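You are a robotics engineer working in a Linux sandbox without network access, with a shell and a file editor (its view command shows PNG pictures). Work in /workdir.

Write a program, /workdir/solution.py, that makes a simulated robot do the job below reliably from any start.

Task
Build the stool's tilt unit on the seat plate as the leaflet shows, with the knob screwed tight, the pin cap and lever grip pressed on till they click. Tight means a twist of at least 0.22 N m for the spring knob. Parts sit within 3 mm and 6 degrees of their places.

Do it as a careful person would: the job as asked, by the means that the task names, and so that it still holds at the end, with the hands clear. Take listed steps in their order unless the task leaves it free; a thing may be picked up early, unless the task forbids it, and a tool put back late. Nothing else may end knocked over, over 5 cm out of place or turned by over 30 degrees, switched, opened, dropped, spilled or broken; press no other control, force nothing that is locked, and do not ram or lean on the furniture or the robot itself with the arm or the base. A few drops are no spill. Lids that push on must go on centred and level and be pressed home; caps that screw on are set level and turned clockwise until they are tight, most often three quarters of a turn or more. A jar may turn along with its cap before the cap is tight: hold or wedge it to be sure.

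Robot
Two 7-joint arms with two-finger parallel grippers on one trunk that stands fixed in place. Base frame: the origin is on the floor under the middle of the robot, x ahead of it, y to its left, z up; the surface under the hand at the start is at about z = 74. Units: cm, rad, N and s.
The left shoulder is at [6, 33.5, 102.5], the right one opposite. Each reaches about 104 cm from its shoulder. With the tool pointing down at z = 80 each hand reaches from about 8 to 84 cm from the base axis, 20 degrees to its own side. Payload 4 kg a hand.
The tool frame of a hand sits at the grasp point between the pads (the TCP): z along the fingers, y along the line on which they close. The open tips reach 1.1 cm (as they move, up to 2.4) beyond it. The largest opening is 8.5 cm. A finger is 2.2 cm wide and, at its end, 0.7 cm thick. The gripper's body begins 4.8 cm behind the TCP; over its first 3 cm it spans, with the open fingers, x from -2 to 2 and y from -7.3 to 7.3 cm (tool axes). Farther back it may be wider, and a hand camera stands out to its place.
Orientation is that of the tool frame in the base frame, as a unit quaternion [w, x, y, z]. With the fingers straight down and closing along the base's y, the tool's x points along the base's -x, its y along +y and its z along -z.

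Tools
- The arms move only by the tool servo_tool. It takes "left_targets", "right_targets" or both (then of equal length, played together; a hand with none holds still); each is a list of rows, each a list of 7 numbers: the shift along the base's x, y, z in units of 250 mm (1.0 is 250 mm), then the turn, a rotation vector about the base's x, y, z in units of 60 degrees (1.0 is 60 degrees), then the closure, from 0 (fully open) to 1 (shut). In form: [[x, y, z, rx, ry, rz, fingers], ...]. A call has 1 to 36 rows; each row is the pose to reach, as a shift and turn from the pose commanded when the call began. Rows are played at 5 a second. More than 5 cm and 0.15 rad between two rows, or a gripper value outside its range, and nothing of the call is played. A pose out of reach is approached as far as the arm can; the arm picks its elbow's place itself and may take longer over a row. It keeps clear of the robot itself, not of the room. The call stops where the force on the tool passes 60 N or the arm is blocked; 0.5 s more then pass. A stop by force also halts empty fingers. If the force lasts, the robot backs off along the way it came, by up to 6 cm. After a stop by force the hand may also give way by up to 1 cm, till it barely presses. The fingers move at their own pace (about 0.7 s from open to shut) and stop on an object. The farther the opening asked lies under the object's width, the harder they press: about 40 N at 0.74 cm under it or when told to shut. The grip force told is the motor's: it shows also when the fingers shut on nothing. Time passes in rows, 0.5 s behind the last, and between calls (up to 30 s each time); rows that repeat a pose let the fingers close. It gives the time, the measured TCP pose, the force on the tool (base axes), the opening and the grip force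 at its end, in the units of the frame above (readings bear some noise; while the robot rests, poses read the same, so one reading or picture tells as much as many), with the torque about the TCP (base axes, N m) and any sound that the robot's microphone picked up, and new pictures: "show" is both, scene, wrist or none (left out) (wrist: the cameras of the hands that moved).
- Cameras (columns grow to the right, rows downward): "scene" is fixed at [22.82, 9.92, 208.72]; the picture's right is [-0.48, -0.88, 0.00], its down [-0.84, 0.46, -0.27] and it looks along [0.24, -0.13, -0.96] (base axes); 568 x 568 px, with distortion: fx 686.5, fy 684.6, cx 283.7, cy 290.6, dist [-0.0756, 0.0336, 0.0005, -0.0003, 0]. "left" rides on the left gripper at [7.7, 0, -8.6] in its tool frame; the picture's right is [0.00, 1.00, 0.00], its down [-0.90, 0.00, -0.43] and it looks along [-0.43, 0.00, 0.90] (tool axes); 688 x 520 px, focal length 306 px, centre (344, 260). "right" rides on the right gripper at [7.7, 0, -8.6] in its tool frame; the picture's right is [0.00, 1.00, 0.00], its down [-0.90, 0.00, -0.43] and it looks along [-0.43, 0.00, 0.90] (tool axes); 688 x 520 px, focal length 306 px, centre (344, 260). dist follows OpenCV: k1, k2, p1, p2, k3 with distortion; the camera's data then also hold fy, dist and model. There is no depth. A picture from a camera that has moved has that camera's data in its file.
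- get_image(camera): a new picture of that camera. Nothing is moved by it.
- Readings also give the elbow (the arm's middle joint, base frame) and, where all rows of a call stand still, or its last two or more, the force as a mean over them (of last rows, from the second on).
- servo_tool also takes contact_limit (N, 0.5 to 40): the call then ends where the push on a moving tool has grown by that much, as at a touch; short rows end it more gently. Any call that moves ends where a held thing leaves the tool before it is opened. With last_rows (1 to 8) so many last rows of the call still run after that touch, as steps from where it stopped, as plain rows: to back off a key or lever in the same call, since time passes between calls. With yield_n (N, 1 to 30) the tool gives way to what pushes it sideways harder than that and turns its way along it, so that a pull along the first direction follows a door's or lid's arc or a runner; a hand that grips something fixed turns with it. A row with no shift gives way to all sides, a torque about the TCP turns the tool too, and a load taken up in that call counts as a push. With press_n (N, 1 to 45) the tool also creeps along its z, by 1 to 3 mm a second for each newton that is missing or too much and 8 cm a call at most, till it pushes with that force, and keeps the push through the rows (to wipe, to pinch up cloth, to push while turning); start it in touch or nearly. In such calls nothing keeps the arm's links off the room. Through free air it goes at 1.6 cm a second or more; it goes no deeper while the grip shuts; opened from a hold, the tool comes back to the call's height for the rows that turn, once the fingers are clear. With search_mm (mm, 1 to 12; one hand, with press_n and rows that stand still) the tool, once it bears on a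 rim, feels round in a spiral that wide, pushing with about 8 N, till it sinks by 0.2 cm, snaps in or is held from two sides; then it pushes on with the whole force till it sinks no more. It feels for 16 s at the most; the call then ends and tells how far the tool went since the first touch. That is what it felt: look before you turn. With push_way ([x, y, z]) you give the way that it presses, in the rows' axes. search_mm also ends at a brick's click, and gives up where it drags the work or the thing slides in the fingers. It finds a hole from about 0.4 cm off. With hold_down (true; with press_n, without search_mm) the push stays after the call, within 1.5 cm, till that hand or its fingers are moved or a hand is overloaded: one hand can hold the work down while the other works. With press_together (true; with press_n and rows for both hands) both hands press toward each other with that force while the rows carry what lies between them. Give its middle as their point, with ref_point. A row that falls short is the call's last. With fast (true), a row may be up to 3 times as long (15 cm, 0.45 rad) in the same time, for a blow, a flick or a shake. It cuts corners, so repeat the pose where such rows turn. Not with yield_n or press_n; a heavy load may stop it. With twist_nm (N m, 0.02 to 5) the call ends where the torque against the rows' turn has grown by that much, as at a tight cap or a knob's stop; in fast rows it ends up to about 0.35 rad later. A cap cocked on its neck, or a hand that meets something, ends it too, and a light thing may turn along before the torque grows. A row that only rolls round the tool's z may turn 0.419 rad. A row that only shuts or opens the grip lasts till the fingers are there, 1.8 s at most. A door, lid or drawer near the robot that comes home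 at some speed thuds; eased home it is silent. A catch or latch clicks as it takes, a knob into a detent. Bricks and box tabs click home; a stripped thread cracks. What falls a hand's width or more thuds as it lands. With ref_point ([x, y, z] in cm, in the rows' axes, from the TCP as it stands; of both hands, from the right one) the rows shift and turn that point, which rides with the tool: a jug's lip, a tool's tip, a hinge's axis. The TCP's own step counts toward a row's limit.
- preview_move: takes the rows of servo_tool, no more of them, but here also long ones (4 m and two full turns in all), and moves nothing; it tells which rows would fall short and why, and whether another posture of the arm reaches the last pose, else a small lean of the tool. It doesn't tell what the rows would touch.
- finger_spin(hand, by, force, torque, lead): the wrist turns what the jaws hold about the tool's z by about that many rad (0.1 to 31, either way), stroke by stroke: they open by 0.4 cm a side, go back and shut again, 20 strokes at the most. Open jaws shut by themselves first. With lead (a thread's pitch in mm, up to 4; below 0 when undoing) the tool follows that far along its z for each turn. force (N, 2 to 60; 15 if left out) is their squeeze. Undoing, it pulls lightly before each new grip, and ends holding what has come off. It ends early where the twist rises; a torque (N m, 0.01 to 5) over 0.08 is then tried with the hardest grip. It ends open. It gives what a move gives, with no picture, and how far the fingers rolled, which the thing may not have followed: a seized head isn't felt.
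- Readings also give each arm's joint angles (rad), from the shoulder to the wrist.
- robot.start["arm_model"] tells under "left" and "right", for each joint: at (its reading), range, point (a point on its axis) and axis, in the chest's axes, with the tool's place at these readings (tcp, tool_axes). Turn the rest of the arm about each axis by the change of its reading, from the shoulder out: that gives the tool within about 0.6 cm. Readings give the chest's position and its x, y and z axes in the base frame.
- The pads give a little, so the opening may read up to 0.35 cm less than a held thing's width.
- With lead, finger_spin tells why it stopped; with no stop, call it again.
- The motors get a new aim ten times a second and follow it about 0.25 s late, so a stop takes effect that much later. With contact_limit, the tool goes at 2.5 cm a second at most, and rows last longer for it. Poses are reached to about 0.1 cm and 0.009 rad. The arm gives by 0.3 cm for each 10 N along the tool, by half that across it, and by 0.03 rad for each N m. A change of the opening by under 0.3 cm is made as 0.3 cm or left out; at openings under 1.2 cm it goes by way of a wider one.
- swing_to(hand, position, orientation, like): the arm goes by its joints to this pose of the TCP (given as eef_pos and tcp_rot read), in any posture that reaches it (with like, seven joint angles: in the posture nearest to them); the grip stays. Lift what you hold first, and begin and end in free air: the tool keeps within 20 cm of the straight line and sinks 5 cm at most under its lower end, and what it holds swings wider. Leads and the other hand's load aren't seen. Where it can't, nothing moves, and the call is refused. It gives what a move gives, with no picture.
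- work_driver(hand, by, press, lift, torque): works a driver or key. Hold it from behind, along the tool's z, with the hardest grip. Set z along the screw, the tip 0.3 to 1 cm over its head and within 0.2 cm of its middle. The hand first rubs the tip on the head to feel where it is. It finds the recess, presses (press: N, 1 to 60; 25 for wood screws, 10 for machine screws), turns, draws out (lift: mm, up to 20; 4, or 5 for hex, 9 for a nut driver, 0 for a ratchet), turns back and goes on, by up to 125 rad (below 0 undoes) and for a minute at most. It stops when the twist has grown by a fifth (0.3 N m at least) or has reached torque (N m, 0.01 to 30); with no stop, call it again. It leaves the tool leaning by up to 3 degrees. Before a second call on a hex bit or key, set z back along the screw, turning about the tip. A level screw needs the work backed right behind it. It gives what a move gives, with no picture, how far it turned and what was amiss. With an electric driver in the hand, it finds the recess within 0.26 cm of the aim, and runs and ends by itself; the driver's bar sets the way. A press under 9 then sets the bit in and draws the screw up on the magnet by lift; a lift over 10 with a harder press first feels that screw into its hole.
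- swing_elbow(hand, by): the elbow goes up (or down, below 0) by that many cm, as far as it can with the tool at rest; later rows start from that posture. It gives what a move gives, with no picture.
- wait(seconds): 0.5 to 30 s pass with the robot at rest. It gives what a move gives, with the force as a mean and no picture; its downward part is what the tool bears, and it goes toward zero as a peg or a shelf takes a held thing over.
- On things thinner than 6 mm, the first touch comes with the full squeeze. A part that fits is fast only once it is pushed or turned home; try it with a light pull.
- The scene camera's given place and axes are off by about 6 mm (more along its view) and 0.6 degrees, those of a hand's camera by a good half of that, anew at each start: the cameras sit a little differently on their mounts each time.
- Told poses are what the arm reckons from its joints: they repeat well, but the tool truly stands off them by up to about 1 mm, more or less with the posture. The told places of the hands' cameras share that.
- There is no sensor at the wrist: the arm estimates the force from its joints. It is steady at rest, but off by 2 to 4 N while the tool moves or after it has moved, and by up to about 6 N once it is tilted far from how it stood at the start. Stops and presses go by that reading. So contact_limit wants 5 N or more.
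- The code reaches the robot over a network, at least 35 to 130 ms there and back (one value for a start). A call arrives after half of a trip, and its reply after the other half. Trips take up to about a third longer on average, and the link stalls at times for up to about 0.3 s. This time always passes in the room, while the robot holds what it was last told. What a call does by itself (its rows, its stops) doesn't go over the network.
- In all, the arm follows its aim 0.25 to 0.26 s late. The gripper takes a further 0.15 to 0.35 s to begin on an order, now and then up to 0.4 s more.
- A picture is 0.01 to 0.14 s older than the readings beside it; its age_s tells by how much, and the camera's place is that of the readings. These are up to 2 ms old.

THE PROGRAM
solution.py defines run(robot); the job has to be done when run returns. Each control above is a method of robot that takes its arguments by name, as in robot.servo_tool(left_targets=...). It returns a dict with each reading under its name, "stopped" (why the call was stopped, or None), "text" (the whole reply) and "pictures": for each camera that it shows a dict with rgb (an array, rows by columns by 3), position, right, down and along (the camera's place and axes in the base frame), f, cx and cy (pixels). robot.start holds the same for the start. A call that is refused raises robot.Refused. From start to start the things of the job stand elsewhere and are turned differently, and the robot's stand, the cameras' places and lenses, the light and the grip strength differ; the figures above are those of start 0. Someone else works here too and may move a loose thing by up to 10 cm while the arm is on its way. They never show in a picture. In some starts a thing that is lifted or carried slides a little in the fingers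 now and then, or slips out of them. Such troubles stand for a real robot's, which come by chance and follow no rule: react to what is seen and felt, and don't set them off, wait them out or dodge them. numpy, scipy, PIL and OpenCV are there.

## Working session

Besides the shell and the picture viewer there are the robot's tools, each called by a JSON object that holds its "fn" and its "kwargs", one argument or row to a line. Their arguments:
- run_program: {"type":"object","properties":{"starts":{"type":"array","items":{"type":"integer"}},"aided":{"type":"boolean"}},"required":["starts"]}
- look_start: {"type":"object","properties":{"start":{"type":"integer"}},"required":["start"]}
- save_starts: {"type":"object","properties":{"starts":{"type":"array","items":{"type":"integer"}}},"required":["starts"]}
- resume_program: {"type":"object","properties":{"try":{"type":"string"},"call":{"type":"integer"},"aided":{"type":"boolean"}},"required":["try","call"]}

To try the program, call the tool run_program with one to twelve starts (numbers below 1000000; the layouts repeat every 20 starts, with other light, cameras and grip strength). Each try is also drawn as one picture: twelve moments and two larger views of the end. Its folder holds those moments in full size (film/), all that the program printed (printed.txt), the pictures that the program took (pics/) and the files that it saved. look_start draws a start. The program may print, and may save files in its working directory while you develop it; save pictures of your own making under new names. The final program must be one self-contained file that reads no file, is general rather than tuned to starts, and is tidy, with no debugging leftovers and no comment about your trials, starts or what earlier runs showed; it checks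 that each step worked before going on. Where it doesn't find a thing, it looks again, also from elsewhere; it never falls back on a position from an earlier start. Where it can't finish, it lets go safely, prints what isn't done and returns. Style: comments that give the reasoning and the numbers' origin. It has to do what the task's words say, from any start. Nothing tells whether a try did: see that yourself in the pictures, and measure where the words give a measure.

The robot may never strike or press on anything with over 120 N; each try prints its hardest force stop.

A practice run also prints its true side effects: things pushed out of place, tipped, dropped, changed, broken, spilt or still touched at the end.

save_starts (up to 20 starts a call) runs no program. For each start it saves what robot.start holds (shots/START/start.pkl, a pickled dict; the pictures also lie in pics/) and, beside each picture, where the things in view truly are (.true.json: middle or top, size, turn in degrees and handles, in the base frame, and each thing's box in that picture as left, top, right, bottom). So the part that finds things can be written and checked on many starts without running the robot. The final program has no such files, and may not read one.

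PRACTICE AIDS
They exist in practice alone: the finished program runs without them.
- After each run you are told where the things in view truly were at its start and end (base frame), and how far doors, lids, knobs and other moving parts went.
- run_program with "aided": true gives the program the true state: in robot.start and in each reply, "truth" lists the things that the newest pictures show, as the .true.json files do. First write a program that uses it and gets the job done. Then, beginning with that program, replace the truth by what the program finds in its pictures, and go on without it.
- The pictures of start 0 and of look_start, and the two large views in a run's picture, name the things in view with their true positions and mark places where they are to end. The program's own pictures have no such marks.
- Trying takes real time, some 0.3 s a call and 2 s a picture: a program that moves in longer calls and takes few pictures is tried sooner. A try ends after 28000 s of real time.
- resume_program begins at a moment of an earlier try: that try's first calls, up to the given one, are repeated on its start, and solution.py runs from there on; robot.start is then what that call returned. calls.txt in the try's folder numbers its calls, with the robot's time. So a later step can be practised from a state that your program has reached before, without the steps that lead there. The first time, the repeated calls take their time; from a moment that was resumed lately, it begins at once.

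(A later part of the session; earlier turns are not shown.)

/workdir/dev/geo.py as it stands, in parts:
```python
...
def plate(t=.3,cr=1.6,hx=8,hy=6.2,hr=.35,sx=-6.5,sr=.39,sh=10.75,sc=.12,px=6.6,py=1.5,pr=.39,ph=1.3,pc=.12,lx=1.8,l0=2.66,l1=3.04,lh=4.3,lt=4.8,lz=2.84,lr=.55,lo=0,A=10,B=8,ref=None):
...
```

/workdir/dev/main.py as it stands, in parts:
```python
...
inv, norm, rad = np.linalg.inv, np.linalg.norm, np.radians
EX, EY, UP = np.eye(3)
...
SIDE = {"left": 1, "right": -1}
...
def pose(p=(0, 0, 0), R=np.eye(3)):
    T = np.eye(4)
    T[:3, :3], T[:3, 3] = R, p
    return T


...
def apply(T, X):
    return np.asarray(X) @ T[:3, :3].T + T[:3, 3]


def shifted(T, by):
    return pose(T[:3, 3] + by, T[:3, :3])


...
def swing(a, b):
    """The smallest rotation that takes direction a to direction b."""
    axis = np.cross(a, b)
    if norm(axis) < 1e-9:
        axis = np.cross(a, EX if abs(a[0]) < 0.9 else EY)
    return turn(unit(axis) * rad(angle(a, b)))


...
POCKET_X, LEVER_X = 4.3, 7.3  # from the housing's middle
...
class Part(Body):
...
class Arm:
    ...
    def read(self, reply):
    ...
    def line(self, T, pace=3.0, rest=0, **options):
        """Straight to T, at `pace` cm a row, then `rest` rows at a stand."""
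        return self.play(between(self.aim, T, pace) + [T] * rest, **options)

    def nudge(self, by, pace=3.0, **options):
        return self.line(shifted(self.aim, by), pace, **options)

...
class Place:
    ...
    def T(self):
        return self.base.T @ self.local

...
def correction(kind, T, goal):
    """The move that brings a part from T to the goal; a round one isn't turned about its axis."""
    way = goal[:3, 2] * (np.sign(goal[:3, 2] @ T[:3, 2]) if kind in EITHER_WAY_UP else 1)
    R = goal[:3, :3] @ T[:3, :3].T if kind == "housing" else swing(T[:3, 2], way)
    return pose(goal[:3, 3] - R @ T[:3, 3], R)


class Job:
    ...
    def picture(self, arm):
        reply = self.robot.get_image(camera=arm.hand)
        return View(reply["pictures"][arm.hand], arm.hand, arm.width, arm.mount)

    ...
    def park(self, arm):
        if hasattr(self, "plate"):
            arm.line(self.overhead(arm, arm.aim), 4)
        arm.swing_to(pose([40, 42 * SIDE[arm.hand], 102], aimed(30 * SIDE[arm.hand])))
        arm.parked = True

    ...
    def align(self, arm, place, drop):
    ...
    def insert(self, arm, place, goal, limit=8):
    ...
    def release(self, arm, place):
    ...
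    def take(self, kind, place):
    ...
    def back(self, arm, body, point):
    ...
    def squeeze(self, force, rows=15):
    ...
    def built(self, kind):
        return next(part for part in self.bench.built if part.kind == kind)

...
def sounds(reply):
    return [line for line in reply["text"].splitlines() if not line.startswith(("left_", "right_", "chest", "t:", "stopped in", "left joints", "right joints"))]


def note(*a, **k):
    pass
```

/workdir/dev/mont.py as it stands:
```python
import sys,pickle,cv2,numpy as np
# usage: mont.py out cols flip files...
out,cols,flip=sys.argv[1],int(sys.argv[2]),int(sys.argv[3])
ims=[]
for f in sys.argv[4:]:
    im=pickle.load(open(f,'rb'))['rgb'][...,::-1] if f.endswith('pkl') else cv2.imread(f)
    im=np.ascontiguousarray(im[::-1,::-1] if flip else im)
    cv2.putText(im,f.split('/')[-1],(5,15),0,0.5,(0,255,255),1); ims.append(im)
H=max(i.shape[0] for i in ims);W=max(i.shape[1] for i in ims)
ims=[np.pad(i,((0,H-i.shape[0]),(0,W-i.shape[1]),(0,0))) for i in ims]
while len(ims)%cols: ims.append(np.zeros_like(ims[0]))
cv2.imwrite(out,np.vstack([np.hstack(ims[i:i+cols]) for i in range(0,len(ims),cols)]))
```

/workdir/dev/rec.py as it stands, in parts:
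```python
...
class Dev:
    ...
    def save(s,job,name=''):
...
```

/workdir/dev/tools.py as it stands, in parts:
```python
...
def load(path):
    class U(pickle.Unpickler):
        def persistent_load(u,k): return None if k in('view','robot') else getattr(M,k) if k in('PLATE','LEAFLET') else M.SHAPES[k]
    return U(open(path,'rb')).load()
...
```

View /workdir/runs/021_start1/film.png

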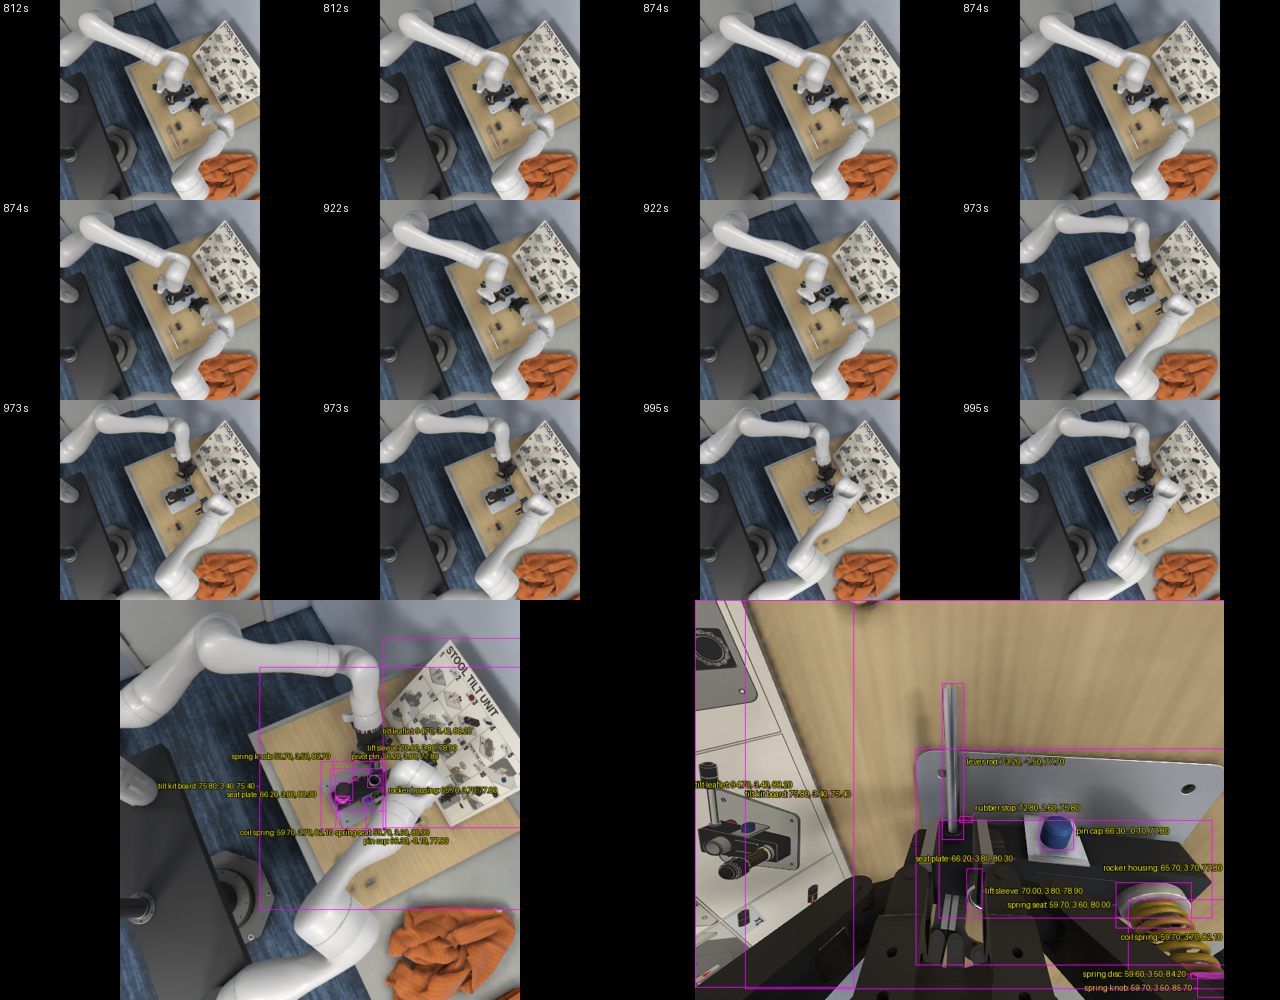

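```bash
cd /workdir; cat > solution.py <<'EOF'
import sys,pickle,traceback; sys.path.insert(0,'/workdir/dev')
import main as M, rec
from main import *
def run(robot):
    d=rec.Dev(M,robot,337); j=d.load('/workdir/runs/021_start1/state337_rod.pkl')
    try:
        L,R=j.arms.values()
        L.nudge(2*j.plate.T[:3,1],0.5); L.steadying=False
        kind,place=j.place(12)
        arm,drop=j.take(kind,place)
        goal=j.align(arm,place,drop); d.save(j,'_gripaligned')
        for k in (1,1.6,2.2,2.5,2.8,3.1):
            arm.line(shifted(goal,(k-2.8)*place.way),0.3,rest=2); d.note('grip',k,arm.T[:3,3]-goal[:3,3],arm.force,sounds(arm.reply))
            if abs(arm.force[1])>6: break
        j.release(arm,place); d.save(j,'_gripon')
        j.back(L, j.built("housing"), [LEVER_X, 2.6, 0])
        j.back(R, j.built("grip"), [0, 0, -2.1]); d.save(j,'_backed')
        for f in (10,15,20,25,30,35,40):
            j.squeeze(f)
            if 'heard' in R.reply['text']: break
        j.squeeze(2,8)
        for a in (L,R): a.nudge(SIDE[a.hand]*1.5*j.plate.T[:3,1],0.5); a.steadying=False
        j.park(L); j.park(R); robot.get_image(camera='scene')
    except Exception: d.note(traceback.format_exc()[-700:])
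EOF
```

```text
(no output)
```

{"fn": "resume_program", "kwargs": {
  "try": "021_start1",
  "call": 337
}}

```text
start 1: the program ran to its end; ended at 1148 s after 46 calls; force stops 0; side effects: none; picture: runs/022_start1/film.png
truly, at the start (base frame, cm): rubber stop middle [53.5, -6.6, 75.4], turned 130.0 degrees; rubber stop middle [74.3, 32.7, 75.4], turned -54.0 degrees; rubber stop middle [64.7, 18.9, 75.4], turned -90.0 degrees; rocker housing middle [50.0, 27.2, 76.4], turned -162.0 degrees; pivot pin middle [75.6, 24.8, 76.8], turned 0.0 degrees; lift sleeve middle [47.3, -3.5, 76.9], turned -139.0 degrees; spring seat middle [68.9, -22.6, 75.6], turned 41.0 degrees; coil spring middle [59.2, -24.7, 76.9], turned -138.0 degrees; spring disc middle [78.2, -12.6, 76.0], turned -90.0 degrees; lever rod middle [50.7, -16.6, 76.8], turned -180.0 degrees; pin cap middle [56.1, -21.8, 76.8], turned 0.0 degrees; spring knob middle [81.9, -24.6, 76.2], turned 150.0 degrees; lever grip middle [56.1, -12.5, 76.8], turned 0.0 degrees; orange t-shirt middle [66.8, -46.4, 76.4], its own corners (two of the hem, then the upper outer ends) [[48.0, -46.7, 74.2], [64.3, -43.7, 74.1], [56.7, -37.8, 74.1], [66.2, -58.3, 76.5]], the middle of its top edge [66.2, -42.3, 78.8], 21% lying open; seat plate middle [64.7, 3.4, 80.3], turned -90.0 degrees; tilt kit board middle [75.7, 3.4, 75.4], turned -90.0 degrees
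truly, at the end (base frame, cm): rocker housing middle [66.6, 0.3, 77.8], turned -104.0 degrees; pivot pin middle [67.1, 0.2, 77.8], turned 166.0 degrees; lift sleeve middle [70.8, -0.8, 78.9], turned 109.0 degrees; spring seat middle [60.8, 1.8, 80.0], turned 25.0 degrees; coil spring middle [60.9, 1.9, 82.1], turned -129.0 degrees; spring disc middle [60.7, 1.8, 84.2], turned 34.0 degrees; lever rod middle [72.3, -6.7, 77.7], turned 158.0 degrees; pin cap middle [66.1, -3.6, 77.8], turned -14.0 degrees; spring knob middle [60.8, 1.7, 85.7], turned -42.0 degrees; lever grip middle [73.2, -11.8, 75.8], turned -1.0 degrees; orange t-shirt middle [66.8, -46.4, 76.4], its own corners (two of the hem, then the upper outer ends) [[48.0, -46.7, 74.2], [64.3, -43.7, 74.1], [56.7, -37.8, 74.1], [66.2, -58.3, 76.5]], the middle of its top edge [66.2, -42.3, 78.8], 21% lying open
```

```bash
cd /workdir/runs/022_start1; cat notes.txt; ls; python3 ../../dev/mont.py ../../pics/a.png 3 0 o*.jpg
```

```text
[338 5s] plan grip right 1.12 [0.63 0.   2.08] [-0.98  0.    0.17] True 
[344 25s] hover grip [ 0.16 -0.01  0.05] 0.75 <o344>
[347 32s] grip 1.76 1.76 37.8 [ 0.7 -0.2 -2.4] 
[351 44s] unit 0.72 1 [1.44 0.35] 2.13 
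[351 44s] sight grip in hand [-0.03  0.03 -0.01] [ 0.01 -0.18  0.09] (0.91, 56.37) <o351>
[351 44s] align [ 0.1   0.01 -0.05] [0.07 0.01 0.22] 
[353 50s] grip 1 [ 0.05 -1.95  0.11] [ 1.  -2.1 -1.2] ['stops so far: 1'] 
[354 56s] grip 1.6 [ 0.02 -1.2   0.11] [ 0.   0.  -0.7] ['stops so far: 1'] 
[355 62s] grip 2.2 [ 0.15 -1.16  0.08] [-1.2 -7.3  0.8] ['stops so far: 1'] 
[358 69s] unit 0.76 2 [1.16 0.79] 4.25 
[358 69s] placed grip [ 0.01 -0.02 -0.  ] 0.75 (0.16, 70.56) <o358>
[364 104s] back [-0.03  0.14 -0.02] [-2.2  3.7  3.6] 
[368 220s] back [-0.01 -0.02 -0.02] [ 0.   0.4 -2.5] 
[369 244s] squeeze 10 [ 0.32 -3.47  0.14] [-0.21  3.79 -0.19] [-1.1  4.6  4.1] [ 0.3  0.4 -0.5] ['stops so far: 1'] None 
[370 270s] squeeze 15 [ 0.34 -2.29  0.08] [-0.02  2.4   0.09] [-4.9 18.9  4.5] [ -1.9 -10.6   1.3] ['stops so far: 1'] None 
[371 294s] squeeze 20 [ 0.06 -0.02  0.  ] [0.02 0.   0.01] [-7.  23.7  5.7] [ -4.  -16.2   2.5] ['stops so far: 1'] None 
[372 316s] squeeze 25 [ 0.14 -0.07 -0.03] [0.07 0.   0.  ] [-6.5 27.4  5.2] [ -5.  -22.1   4.8] ['stops so far: 1'] None 
[373 339s] squeeze 30 [ 0.24 -0.09  0.02] [ 0.21 -0.06  0.02] [-5.6 33.2  6.9] [ -5.7 -26.8   4.4] ['stops so far: 1'] None 
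[374 362s] squeeze 35 [ 0.16 -0.09 -0.01] [0.04 0.04 0.04] [-7.7 37.3 10.1] [ -8.5 -32.1  10.3] ['stops so far: 1'] None 
[375 386s] squeeze 40 [ 1.22 -0.48 -0.67] [ 0.02 -0.3  -0.04] [-0.8  1.4  1.9] [-3.1 -2.1 -2.1] ['stops so far: 2'] stopped in row 15 (left hand): the arm was blocked (hand on something outside); the commanded pose is now the measured one 
[376 400s] squeeze 2 [ 0.08 -0.05  0.05] [0.05 0.05 0.  ] [-1.9  0.9  2.9] [-3.9 -3.7 -1.1] ['stops so far: 2'] None 
calls.txt
film
film.png
log.txt
notes.txt
o344_hover.jpg
o351_sight.jpg
o358_placed.jpg
pics
printed.txt
solution.py
state352_gripaligned.pkl
state358_gripon.pkl
state368_backed.pkl
v344.pkl
v351.pkl
v358.pkl
```

View /workdir/pics/a.png

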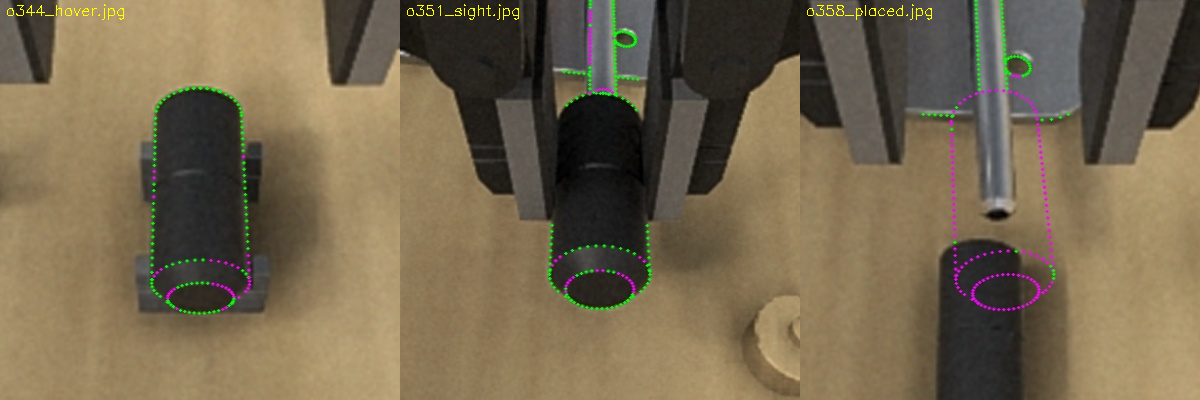

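```bash
cd /workdir; cat > solution.py <<'EOF'
import sys,pickle,traceback; sys.path.insert(0,'/workdir/dev')
import main as M, rec
from main import *
def run(robot):
    d=rec.Dev(M,robot,352); j=d.load('/workdir/runs/022_start1/state352_gripaligned.pkl')
    try:
        L,R=j.arms.values(); arm=R
        kind,place=j.place(12)
        goal=shifted(arm.aim,place.way*place.run)
        j.back(L, j.built("housing"), [LEVER_X, 2.6, 0]); d.save(j,'_gb')
        for k in (0.6,1,1.4,1.8,2.2,2.6,3.0,3.4,3.8,4.2):
            arm.line(shifted(goal,(k-2.8)*place.way),0.3,rest=2); d.note('grip',k,arm.T[:3,3]-goal[:3,3],arm.force,L.read(arm.reply) and L.force,sounds(arm.reply))
            v=j.picture(arm)
            d.note('t',{t['name']:t['centre'] for t in d.rec.truth if t['name'] in ('lever grip','lever rod','rocker housing')},view=v,bodies=[Part('grip',v.tool@arm.in_hand),j.built('rod')])
            if abs(arm.force[1])>25: break
    except Exception: d.note(traceback.format_exc()[-700:])
EOF
```

```text
(no output)
```

{"fn": "resume_program", "kwargs": {
  "try": "022_start1",
  "call": 352,
  "aided": true
}}

```text
start 1: the program ran to its end; ended at 1064 s after 24 calls; force stops 0; side effects: rocker housing is still touched; rocker grip is still touched; picture: runs/023_start1/film.png
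truly, at the start (base frame, cm): rubber stop middle [53.5, -6.6, 75.4], turned 130.0 degrees; rubber stop middle [74.3, 32.7, 75.4], turned -54.0 degrees; rubber stop middle [64.7, 18.9, 75.4], turned -90.0 degrees; rocker housing middle [50.0, 27.2, 76.4], turned -162.0 degrees; pivot pin middle [75.6, 24.8, 76.8], turned 0.0 degrees; lift sleeve middle [47.3, -3.5, 76.9], turned -139.0 degrees; spring seat middle [68.9, -22.6, 75.6], turned 41.0 degrees; coil spring middle [59.2, -24.7, 76.9], turned -138.0 degrees; spring disc middle [78.2, -12.6, 76.0], turned -90.0 degrees; lever rod middle [50.7, -16.6, 76.8], turned -180.0 degrees; pin cap middle [56.1, -21.8, 76.8], turned 0.0 degrees; spring knob middle [81.9, -24.6, 76.2], turned 150.0 degrees; lever grip middle [56.1, -12.5, 76.8], turned 0.0 degrees; orange t-shirt middle [66.8, -46.4, 76.4], its own corners (two of the hem, then the upper outer ends) [[48.0, -46.7, 74.2], [64.3, -43.7, 74.1], [56.7, -37.8, 74.1], [66.2, -58.3, 76.5]], the middle of its top edge [66.2, -42.3, 78.8], 21% lying open; seat plate middle [64.7, 3.4, 80.3], turned -90.0 degrees; tilt kit board middle [75.7, 3.4, 75.4], turned -90.0 degrees
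truly, at the end (base frame, cm): rubber stop middle [72.9, 3.1, 75.8], turned 168.0 degrees; rubber stop middle [72.7, 6.0, 75.8], turned -46.0 degrees; rubber stop middle [59.7, 3.8, 75.8], turned -73.0 degrees; rocker housing middle [65.7, 4.1, 77.8], turned -87.0 degrees; pivot pin middle [66.2, 4.1, 77.8], turned -177.0 degrees; lift sleeve middle [70.0, 4.3, 78.9], turned 126.0 degrees; spring seat middle [59.7, 3.8, 80.0], turned 43.0 degrees; coil spring middle [59.7, 3.9, 82.1], turned -111.0 degrees; spring disc middle [59.6, 3.7, 84.2], turned 52.0 degrees; lever rod middle [73.3, -0.8, 77.6], turned 172.0 degrees; pin cap middle [66.4, 0.3, 77.8], turned 3.0 degrees; spring knob middle [59.7, 3.8, 85.7], turned -24.0 degrees; lever grip middle [73.4, -9.0, 78.7], turned -64.0 degrees; tilt kit board middle [75.8, 3.4, 75.4], turned -90.0 degrees; seat plate middle [66.2, 4.1, 80.3], turned -87.0 degrees; tilt leaflet middle [94.7, 3.4, 88.2], turned -90.0 degrees
```

```bash
cd /workdir/runs/023_start1; cat notes.txt; python3 ../../dev/mont.py ../../pics/a.png 4 0 o*.jpg
```

```text
[356 29s] back [ 0.05  0.08 -0.01] [-0.7  2.3  1.5] 
[357 39s] grip 0.6 [ 0.01 -2.17  0.11] [-1.2  0.3 -2.7] [-0.8  2.9  1.4] ['stops so far: 1'] 
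[358 40s] t {'rocker housing': [65.7, 3.7, 77.8], 'lever rod': [73.2, -1.5, 77.7], 'lever grip': [73.3, -10.8, 78.4]} <o358>
[359 51s] grip 1 [ 0.08 -1.95  0.15] [-1.8 -4.1 -1.4] [-0.7  3.3  1.4] ['stops so far: 1'] 
[360 52s] t {'rocker housing': [65.7, 3.7, 77.8], 'lever rod': [73.2, -1.5, 77.7], 'lever grip': [73.4, -10.5, 78.5]} <o360>
[361 63s] grip 1.4 [ 0.15 -1.89  0.11] [-0.8 -6.  -1.5] [-0.9  3.7  1.4] ['stops so far: 1'] 
[362 63s] t {'rocker housing': [65.7, 3.7, 77.8], 'lever rod': [73.2, -1.5, 77.7], 'lever grip': [73.4, -10.5, 78.5]} <o362>
[363 73s] grip 1.8 [ 0.21 -1.84  0.12] [-0.9 -7.9 -0.8] [-0.5  4.3  1.4] ['stops so far: 1'] 
[364 74s] t {'rocker housing': [65.7, 3.7, 77.8], 'lever rod': [73.2, -1.4, 77.7], 'lever grip': [73.5, -10.5, 78.5]} <o364>
[365 89s] grip 2.2 [ 0.28 -1.33  0.17] [  1.4 -15.7   1.7] [-2.   9.1  2.4] ['stops so far: 1'] 
[366 89s] t {'rocker housing': [65.7, 4.0, 77.8], 'lever rod': [73.3, -1.0, 77.6], 'lever grip': [73.6, -10.0, 78.5]} <o366>
[367 103s] grip 2.6 [-0.1   1.13  0.83] [ 0.5 -3.  11.4] [-3.2 10.3  3.4] ['stops so far: 1'] 
[368 104s] t {'rocker housing': [65.7, 4.1, 77.8], 'lever rod': [73.3, -0.8, 77.6], 'lever grip': [73.1, -7.3, 79.7]} <o368>
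[369 118s] grip 3.0 [ 0.08 -0.03 -0.12] [-0.5 -5.7  7.8] [-2.9 10.   3.3] ['stops so far: 1'] 
[370 119s] t {'rocker housing': [65.7, 4.1, 77.8], 'lever rod': [73.2, -0.9, 77.6], 'lever grip': [73.3, -9.0, 78.7]} <o370>
[371 128s] grip 3.4 [ 0.14  0.   -0.13] [-0.7 -9.5  8.2] [-2.7 10.   3.3] ['stops so far: 1'] 
[372 129s] t {'rocker housing': [65.7, 4.1, 77.8], 'lever rod': [73.2, -0.9, 77.6], 'lever grip': [73.3, -9.0, 78.7]} <o372>
[373 142s] grip 3.8 [ 0.06  0.55 -0.43] [ -0.3 -13.5   5.5] [-3.1 10.   3.1] ['stops so far: 1'] 
[374 143s] t {'rocker housing': [65.7, 4.1, 77.8], 'lever rod': [73.2, -0.8, 77.6], 'lever grip': [73.2, -9.0, 78.7]} <o374>
[375 153s] grip 4.2 [ 0.17  0.57 -0.43] [ -0.6 -16.3   5.9] [-3.2 10.3  3.2] ['stops so far: 1'] 
[376 154s] t {'rocker housing': [65.7, 4.1, 77.8], 'lever rod': [73.3, -0.8, 77.6], 'lever grip': [73.4, -9.0, 78.7]} <o376>
```

View /workdir/pics/a.png

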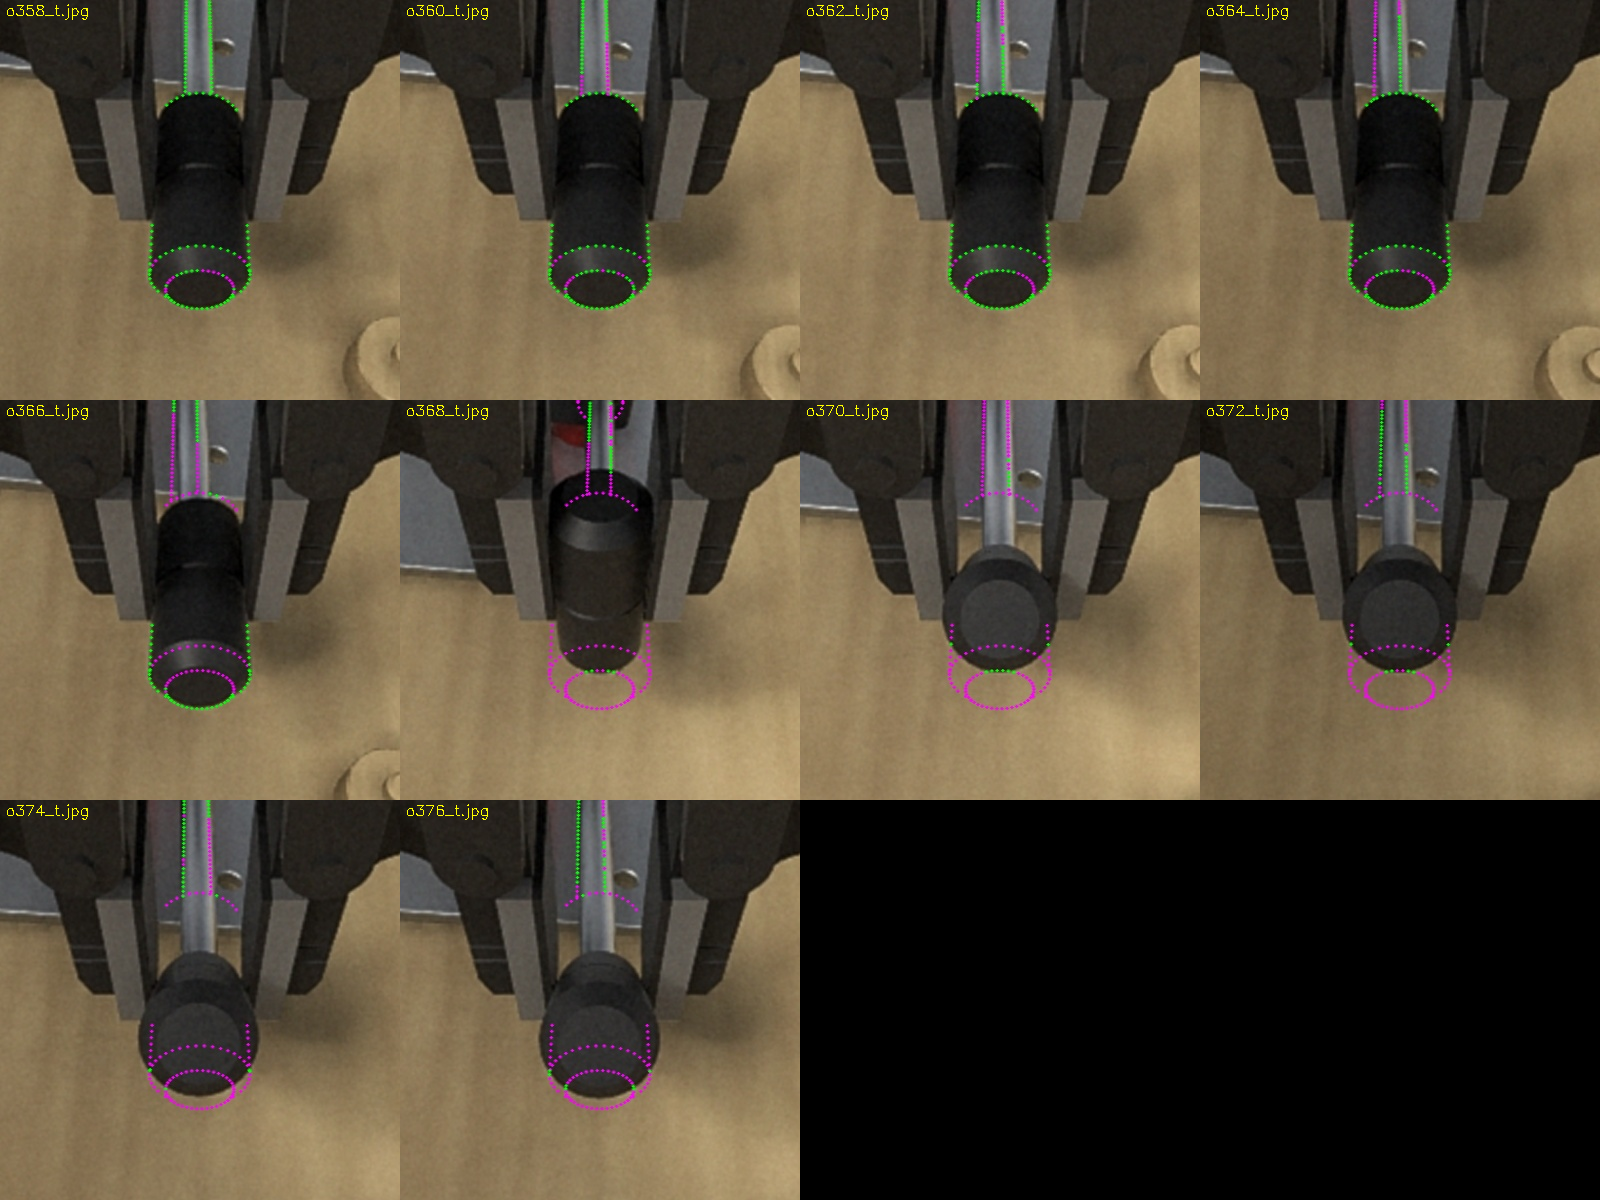

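```bash
cd /workdir; cat > solution.py <<'EOF'
import sys,pickle,traceback; sys.path.insert(0,'/workdir/dev')
import main as M, rec
from main import *
def run(robot):
    d=rec.Dev(M,robot,356); j=d.load('/workdir/runs/023_start1/state356_gb.pkl')
    try:
        L,R=j.arms.values(); arm=R
        rod=j.built('rod'); h=j.built('housing')
        d.note('housing',inv(j.plate.T)@h.T,'plate z',j.plate.T[2,3])
        z=rod.T[:3,2]*[1,1,0]; rod.T=pose([*rod.T[:2,3],j.plate.T[2,3]+2.8],swing(rod.T[:3,2],z)@rod.T[:3,:3])
        kind,place=j.place(12)
        T=arm.T@arm.in_hand
        start=correction(kind,T,shifted(place.T,-place.way*place.run))@arm.T
        for dz in (0.2,0.1,0,-0.1,-0.2,-0.3,-0.4,-0.5,-0.6):
            S=shifted(start,dz*UP)
            arm.line(S,0.5,rest=1)
            arm.line(shifted(S,1.5*place.way),0.3,rest=1)
            d.note(dz,arm.T[:3,3]-S[:3,3]-1.5*place.way,arm.force)
            v=j.picture(arm)
            d.note('t',{t['name']:t['centre'] for t in d.rec.truth if t['name'] in ('lever grip','lever rod','rocker housing')},apply(arm.T@arm.in_hand,[0,0,0]),view=v,bodies=[Part('grip',v.tool@arm.in_hand),j.built('rod')])
            arm.line(S,0.5)
    except Exception: d.note(traceback.format_exc()[-700:])
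EOF
```

```text
(no output)
```

{"fn": "resume_program", "kwargs": {
  "try": "023_start1",
  "call": 356,
  "aided": true
}}

```text
start 1: the program ran to its end; ended at 1083 s after 36 calls; force stops 0; side effects: rocker housing is still touched; rocker grip is still touched; picture: runs/024_start1/film.png
truly, at the start (base frame, cm): rubber stop middle [53.5, -6.6, 75.4], turned 130.0 degrees; rubber stop middle [74.3, 32.7, 75.4], turned -54.0 degrees; rubber stop middle [64.7, 18.9, 75.4], turned -90.0 degrees; rocker housing middle [50.0, 27.2, 76.4], turned -162.0 degrees; pivot pin middle [75.6, 24.8, 76.8], turned 0.0 degrees; lift sleeve middle [47.3, -3.5, 76.9], turned -139.0 degrees; spring seat middle [68.9, -22.6, 75.6], turned 41.0 degrees; coil spring middle [59.2, -24.7, 76.9], turned -138.0 degrees; spring disc middle [78.2, -12.6, 76.0], turned -90.0 degrees; lever rod middle [50.7, -16.6, 76.8], turned -180.0 degrees; pin cap middle [56.1, -21.8, 76.8], turned 0.0 degrees; spring knob middle [81.9, -24.6, 76.2], turned 150.0 degrees; lever grip middle [56.1, -12.5, 76.8], turned 0.0 degrees; orange t-shirt middle [66.8, -46.4, 76.4], its own corners (two of the hem, then the upper outer ends) [[48.0, -46.7, 74.2], [64.3, -43.7, 74.1], [56.7, -37.8, 74.1], [66.2, -58.3, 76.5]], the middle of its top edge [66.2, -42.3, 78.8], 21% lying open; seat plate middle [64.7, 3.4, 80.3], turned -90.0 degrees; tilt kit board middle [75.7, 3.4, 75.4], turned -90.0 degrees
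truly, at the end (base frame, cm): rubber stop middle [72.8, 2.6, 75.8], turned 167.0 degrees; rocker housing middle [65.7, 3.7, 77.8], turned -88.0 degrees; pivot pin middle [66.2, 3.8, 77.8], turned -178.0 degrees; lift sleeve middle [70.0, 3.8, 78.9], turned 125.0 degrees; spring seat middle [59.7, 3.6, 80.0], turned 41.0 degrees; coil spring middle [59.7, 3.6, 82.1], turned -113.0 degrees; lever rod middle [73.1, -1.5, 77.7], turned 174.0 degrees; pin cap middle [66.3, -0.1, 77.8], turned 2.0 degrees; spring knob middle [59.7, 3.5, 85.7], turned -26.0 degrees; lever grip middle [73.1, -10.9, 77.1], turned 3.0 degrees; tilt kit board middle [75.8, 3.4, 75.4], turned -90.0 degrees; seat plate middle [66.2, 3.8, 80.3], turned -88.0 degrees; tilt leaflet middle [94.7, 3.4, 88.2], turned -90.0 degrees; orange t-shirt middle [66.8, -46.4, 76.4], its own corners (two of the hem, then the upper outer ends) [[48.0, -46.7, 74.2], [64.3, -43.7, 74.1], [56.7, -37.8, 74.1], [66.2, -58.3, 76.5]], the middle of its top edge [66.2, -42.3, 78.8], 21% lying open
```

```bash
cd /workdir/runs/024_start1; cat notes.txt
```

```text
[356 0s] housing [[ 1.    0.01 -0.   -0.47]
 [-0.01  1.    0.   -0.02]
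 [ 0.   -0.    1.    2.85]
 [ 0.    0.    0.    1.  ]] plate z 75.0 
[358 21s] 0.2 [ 0.12 -0.56 -0.06] [ 0.2 -5.5 -0.7] 
[359 22s] t {'rocker housing': [65.7, 3.7, 77.8], 'lever rod': [73.2, -1.5, 77.7], 'lever grip': [73.3, -10.6, 77.8]} [ 73.3  -10.62  77.94] <o359>
[362 52s] 0.1 [ 0.12 -0.56 -0.05] [-0.4 -4.4 -1.7] 
[363 53s] t {'rocker housing': [65.7, 3.7, 77.8], 'lever rod': [73.2, -1.5, 77.7], 'lever grip': [73.3, -10.6, 77.7]} [ 73.3  -10.62  77.85] <o363>
[366 85s] 0 [ 0.13 -0.55 -0.01] [-1.1 -7.5 -0.9] 
[367 86s] t {'rocker housing': [65.7, 3.7, 77.8], 'lever rod': [73.3, -1.5, 77.7], 'lever grip': [73.4, -10.5, 77.7]} [ 73.31 -10.61  77.79] <o367>
[370 117s] -0.1 [ 0.01  0.01 -0.04] [ 0.   0.5 -1.5] 
[371 119s] t {'rocker housing': [65.7, 3.7, 77.8], 'lever rod': [73.1, -1.5, 77.7], 'lever grip': [73.2, -10.0, 77.5]} [ 73.19 -10.03  77.66] <o371>
[374 146s] -0.2 [-0.   -0.04  0.  ] [ 0.4 -0.5 -2.5] 
[375 147s] t {'rocker housing': [65.7, 3.7, 77.8], 'lever rod': [73.1, -1.5, 77.7], 'lever grip': [73.2, -10.0, 77.5]} [ 73.18 -10.08  77.6 ] <o375>
[378 179s] -0.3 [-0.02  0.05  0.05] [0.2 0.7 1.6] 
[379 181s] t {'rocker housing': [65.7, 3.7, 77.8], 'lever rod': [73.1, -1.5, 77.7], 'lever grip': [73.2, -9.9, 77.4]} [73.16 -9.98 77.55] <o379>
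[382 213s] -0.4 [ 0.1  -0.39  0.11] [-1.3 -4.7 -0.8] 
[383 214s] t {'rocker housing': [65.7, 3.7, 77.8], 'lever rod': [73.1, -1.5, 77.7], 'lever grip': [73.3, -10.4, 77.4]} [ 73.28 -10.43  77.51] <o383>
[386 245s] -0.5 [ 0.15 -0.6   0.03] [-1.1 -5.5 -1.6] 
[387 246s] t {'rocker housing': [65.7, 3.7, 77.8], 'lever rod': [73.2, -1.5, 77.7], 'lever grip': [73.4, -10.6, 77.2]} [ 73.33 -10.66  77.33] <o387>
[390 274s] -0.6 [ 0.16 -0.58 -0.05] [-0.1 -5.6 -1.1] 
[391 276s] t {'rocker housing': [65.7, 3.7, 77.8], 'lever rod': [73.2, -1.5, 77.7], 'lever grip': [73.4, -10.6, 77.0]} [ 73.34 -10.62  77.15] <o391>
```

```bash
cd /workdir; cat > solution.py <<'EOF'
import sys,pickle,traceback; sys.path.insert(0,'/workdir/dev')
import main as M, rec
from main import *
def run(robot):
    d=rec.Dev(M,robot,356); j=d.load('/workdir/runs/023_start1/state356_gb.pkl')
    try:
        L,R=j.arms.values(); arm=R
        rod=j.built('rod'); h=j.built('housing')
        z=rod.T[:3,2]*[1,1,0]+0.023*UP; rod.T=pose([*rod.T[:2,3],j.plate.T[2,3]+2.85-0.11],swing(rod.T[:3,2],z)@rod.T[:3,:3])
        kind,place=j.place(12)
        T=arm.T@arm.in_hand
        S=correction(kind,T,shifted(place.T,-place.way*place.run))@arm.T
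        goal=shifted(S,place.run*place.way)
        arm.line(S,0.5,rest=1)
        for k in (-1.2,-0.6,-0.3,0,0.3,0.6):
            arm.line(shifted(goal,k*place.way),0.3,rest=1); d.note('grip',k,arm.T[:3,3]-goal[:3,3],arm.force,L.read(arm.reply) and L.force,sounds(arm.reply))
        arm.line(goal)
        j.release(arm,place); d.save(j,'_gripon')
        j.back(R, j.built("grip"), [0, 0, -2.1]); d.save(j,'_backed')
        for f in (10,15,20,25,30,35,40):
            j.squeeze(f,10)
            if 'heard' in R.reply['text']: break
        j.squeeze(2,8)
        for a in (L,R): a.nudge(SIDE[a.hand]*1.5*j.plate.T[:3,1],0.5); a.steadying=False
        j.park(L); j.park(R); robot.get_image(camera='scene')
    except Exception: d.note(traceback.format_exc()[-700:])
EOF
```

```text
(no output)
```

{"fn": "resume_program", "kwargs": {
  "try": "023_start1",
  "call": 356
}}

```text
start 1: the program ran to its end; ended at 1113 s after 28 calls; force stops 0; side effects: none; picture: runs/025_start1/film.png
truly, at the start (base frame, cm): rubber stop middle [53.5, -6.6, 75.4], turned 130.0 degrees; rubber stop middle [74.3, 32.7, 75.4], turned -54.0 degrees; rubber stop middle [64.7, 18.9, 75.4], turned -90.0 degrees; rocker housing middle [50.0, 27.2, 76.4], turned -162.0 degrees; pivot pin middle [75.6, 24.8, 76.8], turned 0.0 degrees; lift sleeve middle [47.3, -3.5, 76.9], turned -139.0 degrees; spring seat middle [68.9, -22.6, 75.6], turned 41.0 degrees; coil spring middle [59.2, -24.7, 76.9], turned -138.0 degrees; spring disc middle [78.2, -12.6, 76.0], turned -90.0 degrees; lever rod middle [50.7, -16.6, 76.8], turned -180.0 degrees; pin cap middle [56.1, -21.8, 76.8], turned 0.0 degrees; spring knob middle [81.9, -24.6, 76.2], turned 150.0 degrees;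 lever grip middle [56.1, -12.5, 76.8], turned 0.0 degrees; orange t-shirt middle [66.8, -46.4, 76.4], its own corners (two of the hem, then the upper outer ends) [[48.0, -46.7, 74.2], [64.3, -43.7, 74.1], [56.7, -37.8, 74.1], [66.2, -58.3, 76.5]], the middle of its top edge [66.2, -42.3, 78.8], 21% lying open; seat plate middle [64.7, 3.4, 80.3], turned -90.0 degrees; tilt kit board middle [75.7, 3.4, 75.4], turned -90.0 degrees
truly, at the end (base frame, cm): rocker housing middle [65.8, 3.6, 77.8], turned -89.0 degrees; pivot pin middle [66.3, 3.7, 77.8], turned -178.0 degrees; lift sleeve middle [70.1, 3.7, 78.9], turned 124.0 degrees; spring seat middle [59.8, 3.5, 80.0], turned 41.0 degrees; coil spring middle [59.8, 3.6, 82.1], turned -113.0 degrees; lever rod middle [73.1, -1.6, 77.7], turned 173.0 degrees; pin cap middle [66.4, -0.2, 77.8], turned 2.0 degrees; spring knob middle [59.7, 3.5, 85.7], turned -26.0 degrees; lever grip middle [73.2, -8.7, 77.5], turned 6.0 degrees; orange t-shirt middle [66.8, -46.4, 76.4], its own corners (two of the hem, then the upper outer ends) [[48.0, -46.7, 74.2], [64.3, -43.7, 74.1], [56.7, -37.8, 74.1], [66.2, -58.3, 76.5]], the middle of its top edge [66.2, -42.3, 78.8], 21% lying open
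```

```bash
cd /workdir/runs/025_start1; cat notes.txt; tail -22 calls.txt
```

```text
[358 25s] grip -1.2 [-0.   -1.19 -0.04] [ 0.2  0.9 -0.7] [-0.8  3.   1.4] ['stops so far: 1'] 
[359 34s] grip -0.6 [ 0.02 -0.6   0.02] [-0.3  0.  -1.3] [-0.7  3.   1.4] ['stops so far: 1'] 
[360 42s] grip -0.3 [-0.02 -0.26  0.03] [-0.2  0.5 -0.2] [-0.7  3.1  1.4] ['stops so far: 1'] 
[361 49s] grip 0 [-0.03 -0.06  0.03] [-0.6  0.5 -0.6] [-0.7  3.   1.3] ['stops so far: 1'] 
[362 57s] grip 0.3 [ 0.12 -0.01  0.04] [-1.  -3.4 -0.7] [-0.7  3.2  1.4] ['stops so far: 1'] 
[363 65s] grip 0.6 [0.14 0.03 0.03] [-0.7 -6.1  0.1] [-0.9  3.7  1.4] ['stops so far: 1'] 
[367 102s] unit 0.71 1 [1.44 0.35] 1.98 
[367 102s] placed grip [-0.03 -0.02 -0.01] 2.17 (0.89, 75.71) <o367>
[372 167s] back [0.01 0.01 0.  ] [-1.  -0.2 -2.3] 
[373 185s] squeeze 10 [-0.01 -0.07  0.03] [0.14 0.09 0.04] [-3.8 12.8  3.5] [ 1.4 -7.1 -0.1] ['stops so far: 1'] None 
[374 204s] squeeze 15 [ 0.01 -0.02  0.01] [ 0.09  0.01 -0.01] [-6.2 18.   4.8] [  0.6 -11.5  -1.4] ['stops so far: 1'] None 
[375 222s] squeeze 20 [ 0.04 -0.05  0.  ] [ 0.09  0.01 -0.03] [-8.5 23.2  6.1] [  0.5 -16.3  -0.6] ['stops so far: 1'] None 
[376 238s] squeeze 25 [ 0.07 -0.04  0.01] [0.09 0.07 0.09] [-10.7  28.    8.6] [ -0.3 -21.5   0. ] ['heard: snap', 'stops so far: 1'] None 
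[377 252s] squeeze 2 [-0.13  0.05 -0.05] [-0.42 -0.14 -0.07] [1.7 4.3 2.1] [ 1.4 -0.5 -1.1] ['stops so far: 1'] None 
363 1055.5 s servo_tool
364 1056.4 s servo_tool
365 1058.0 s servo_tool
366 1059.9 s servo_tool
367 1060.0 s get_image
368 1061.4 s servo_tool
369 1063.7 s swing_to
370 1065.5 s servo_tool
371 1067.2 s servo_tool
372 1068.8 s servo_tool
373 1071.4 s servo_tool
374 1073.9 s servo_tool
375 1076.5 s servo_tool
376 1079.1 s servo_tool
377 1081.3 s servo_tool
378 1082.6 s servo_tool
379 1084.0 s servo_tool
380 1085.3 s servo_tool
381 1098.4 s swing_to
382 1099.7 s servo_tool
383 1112.5 s swing_to
384 1112.5 s get_image
```

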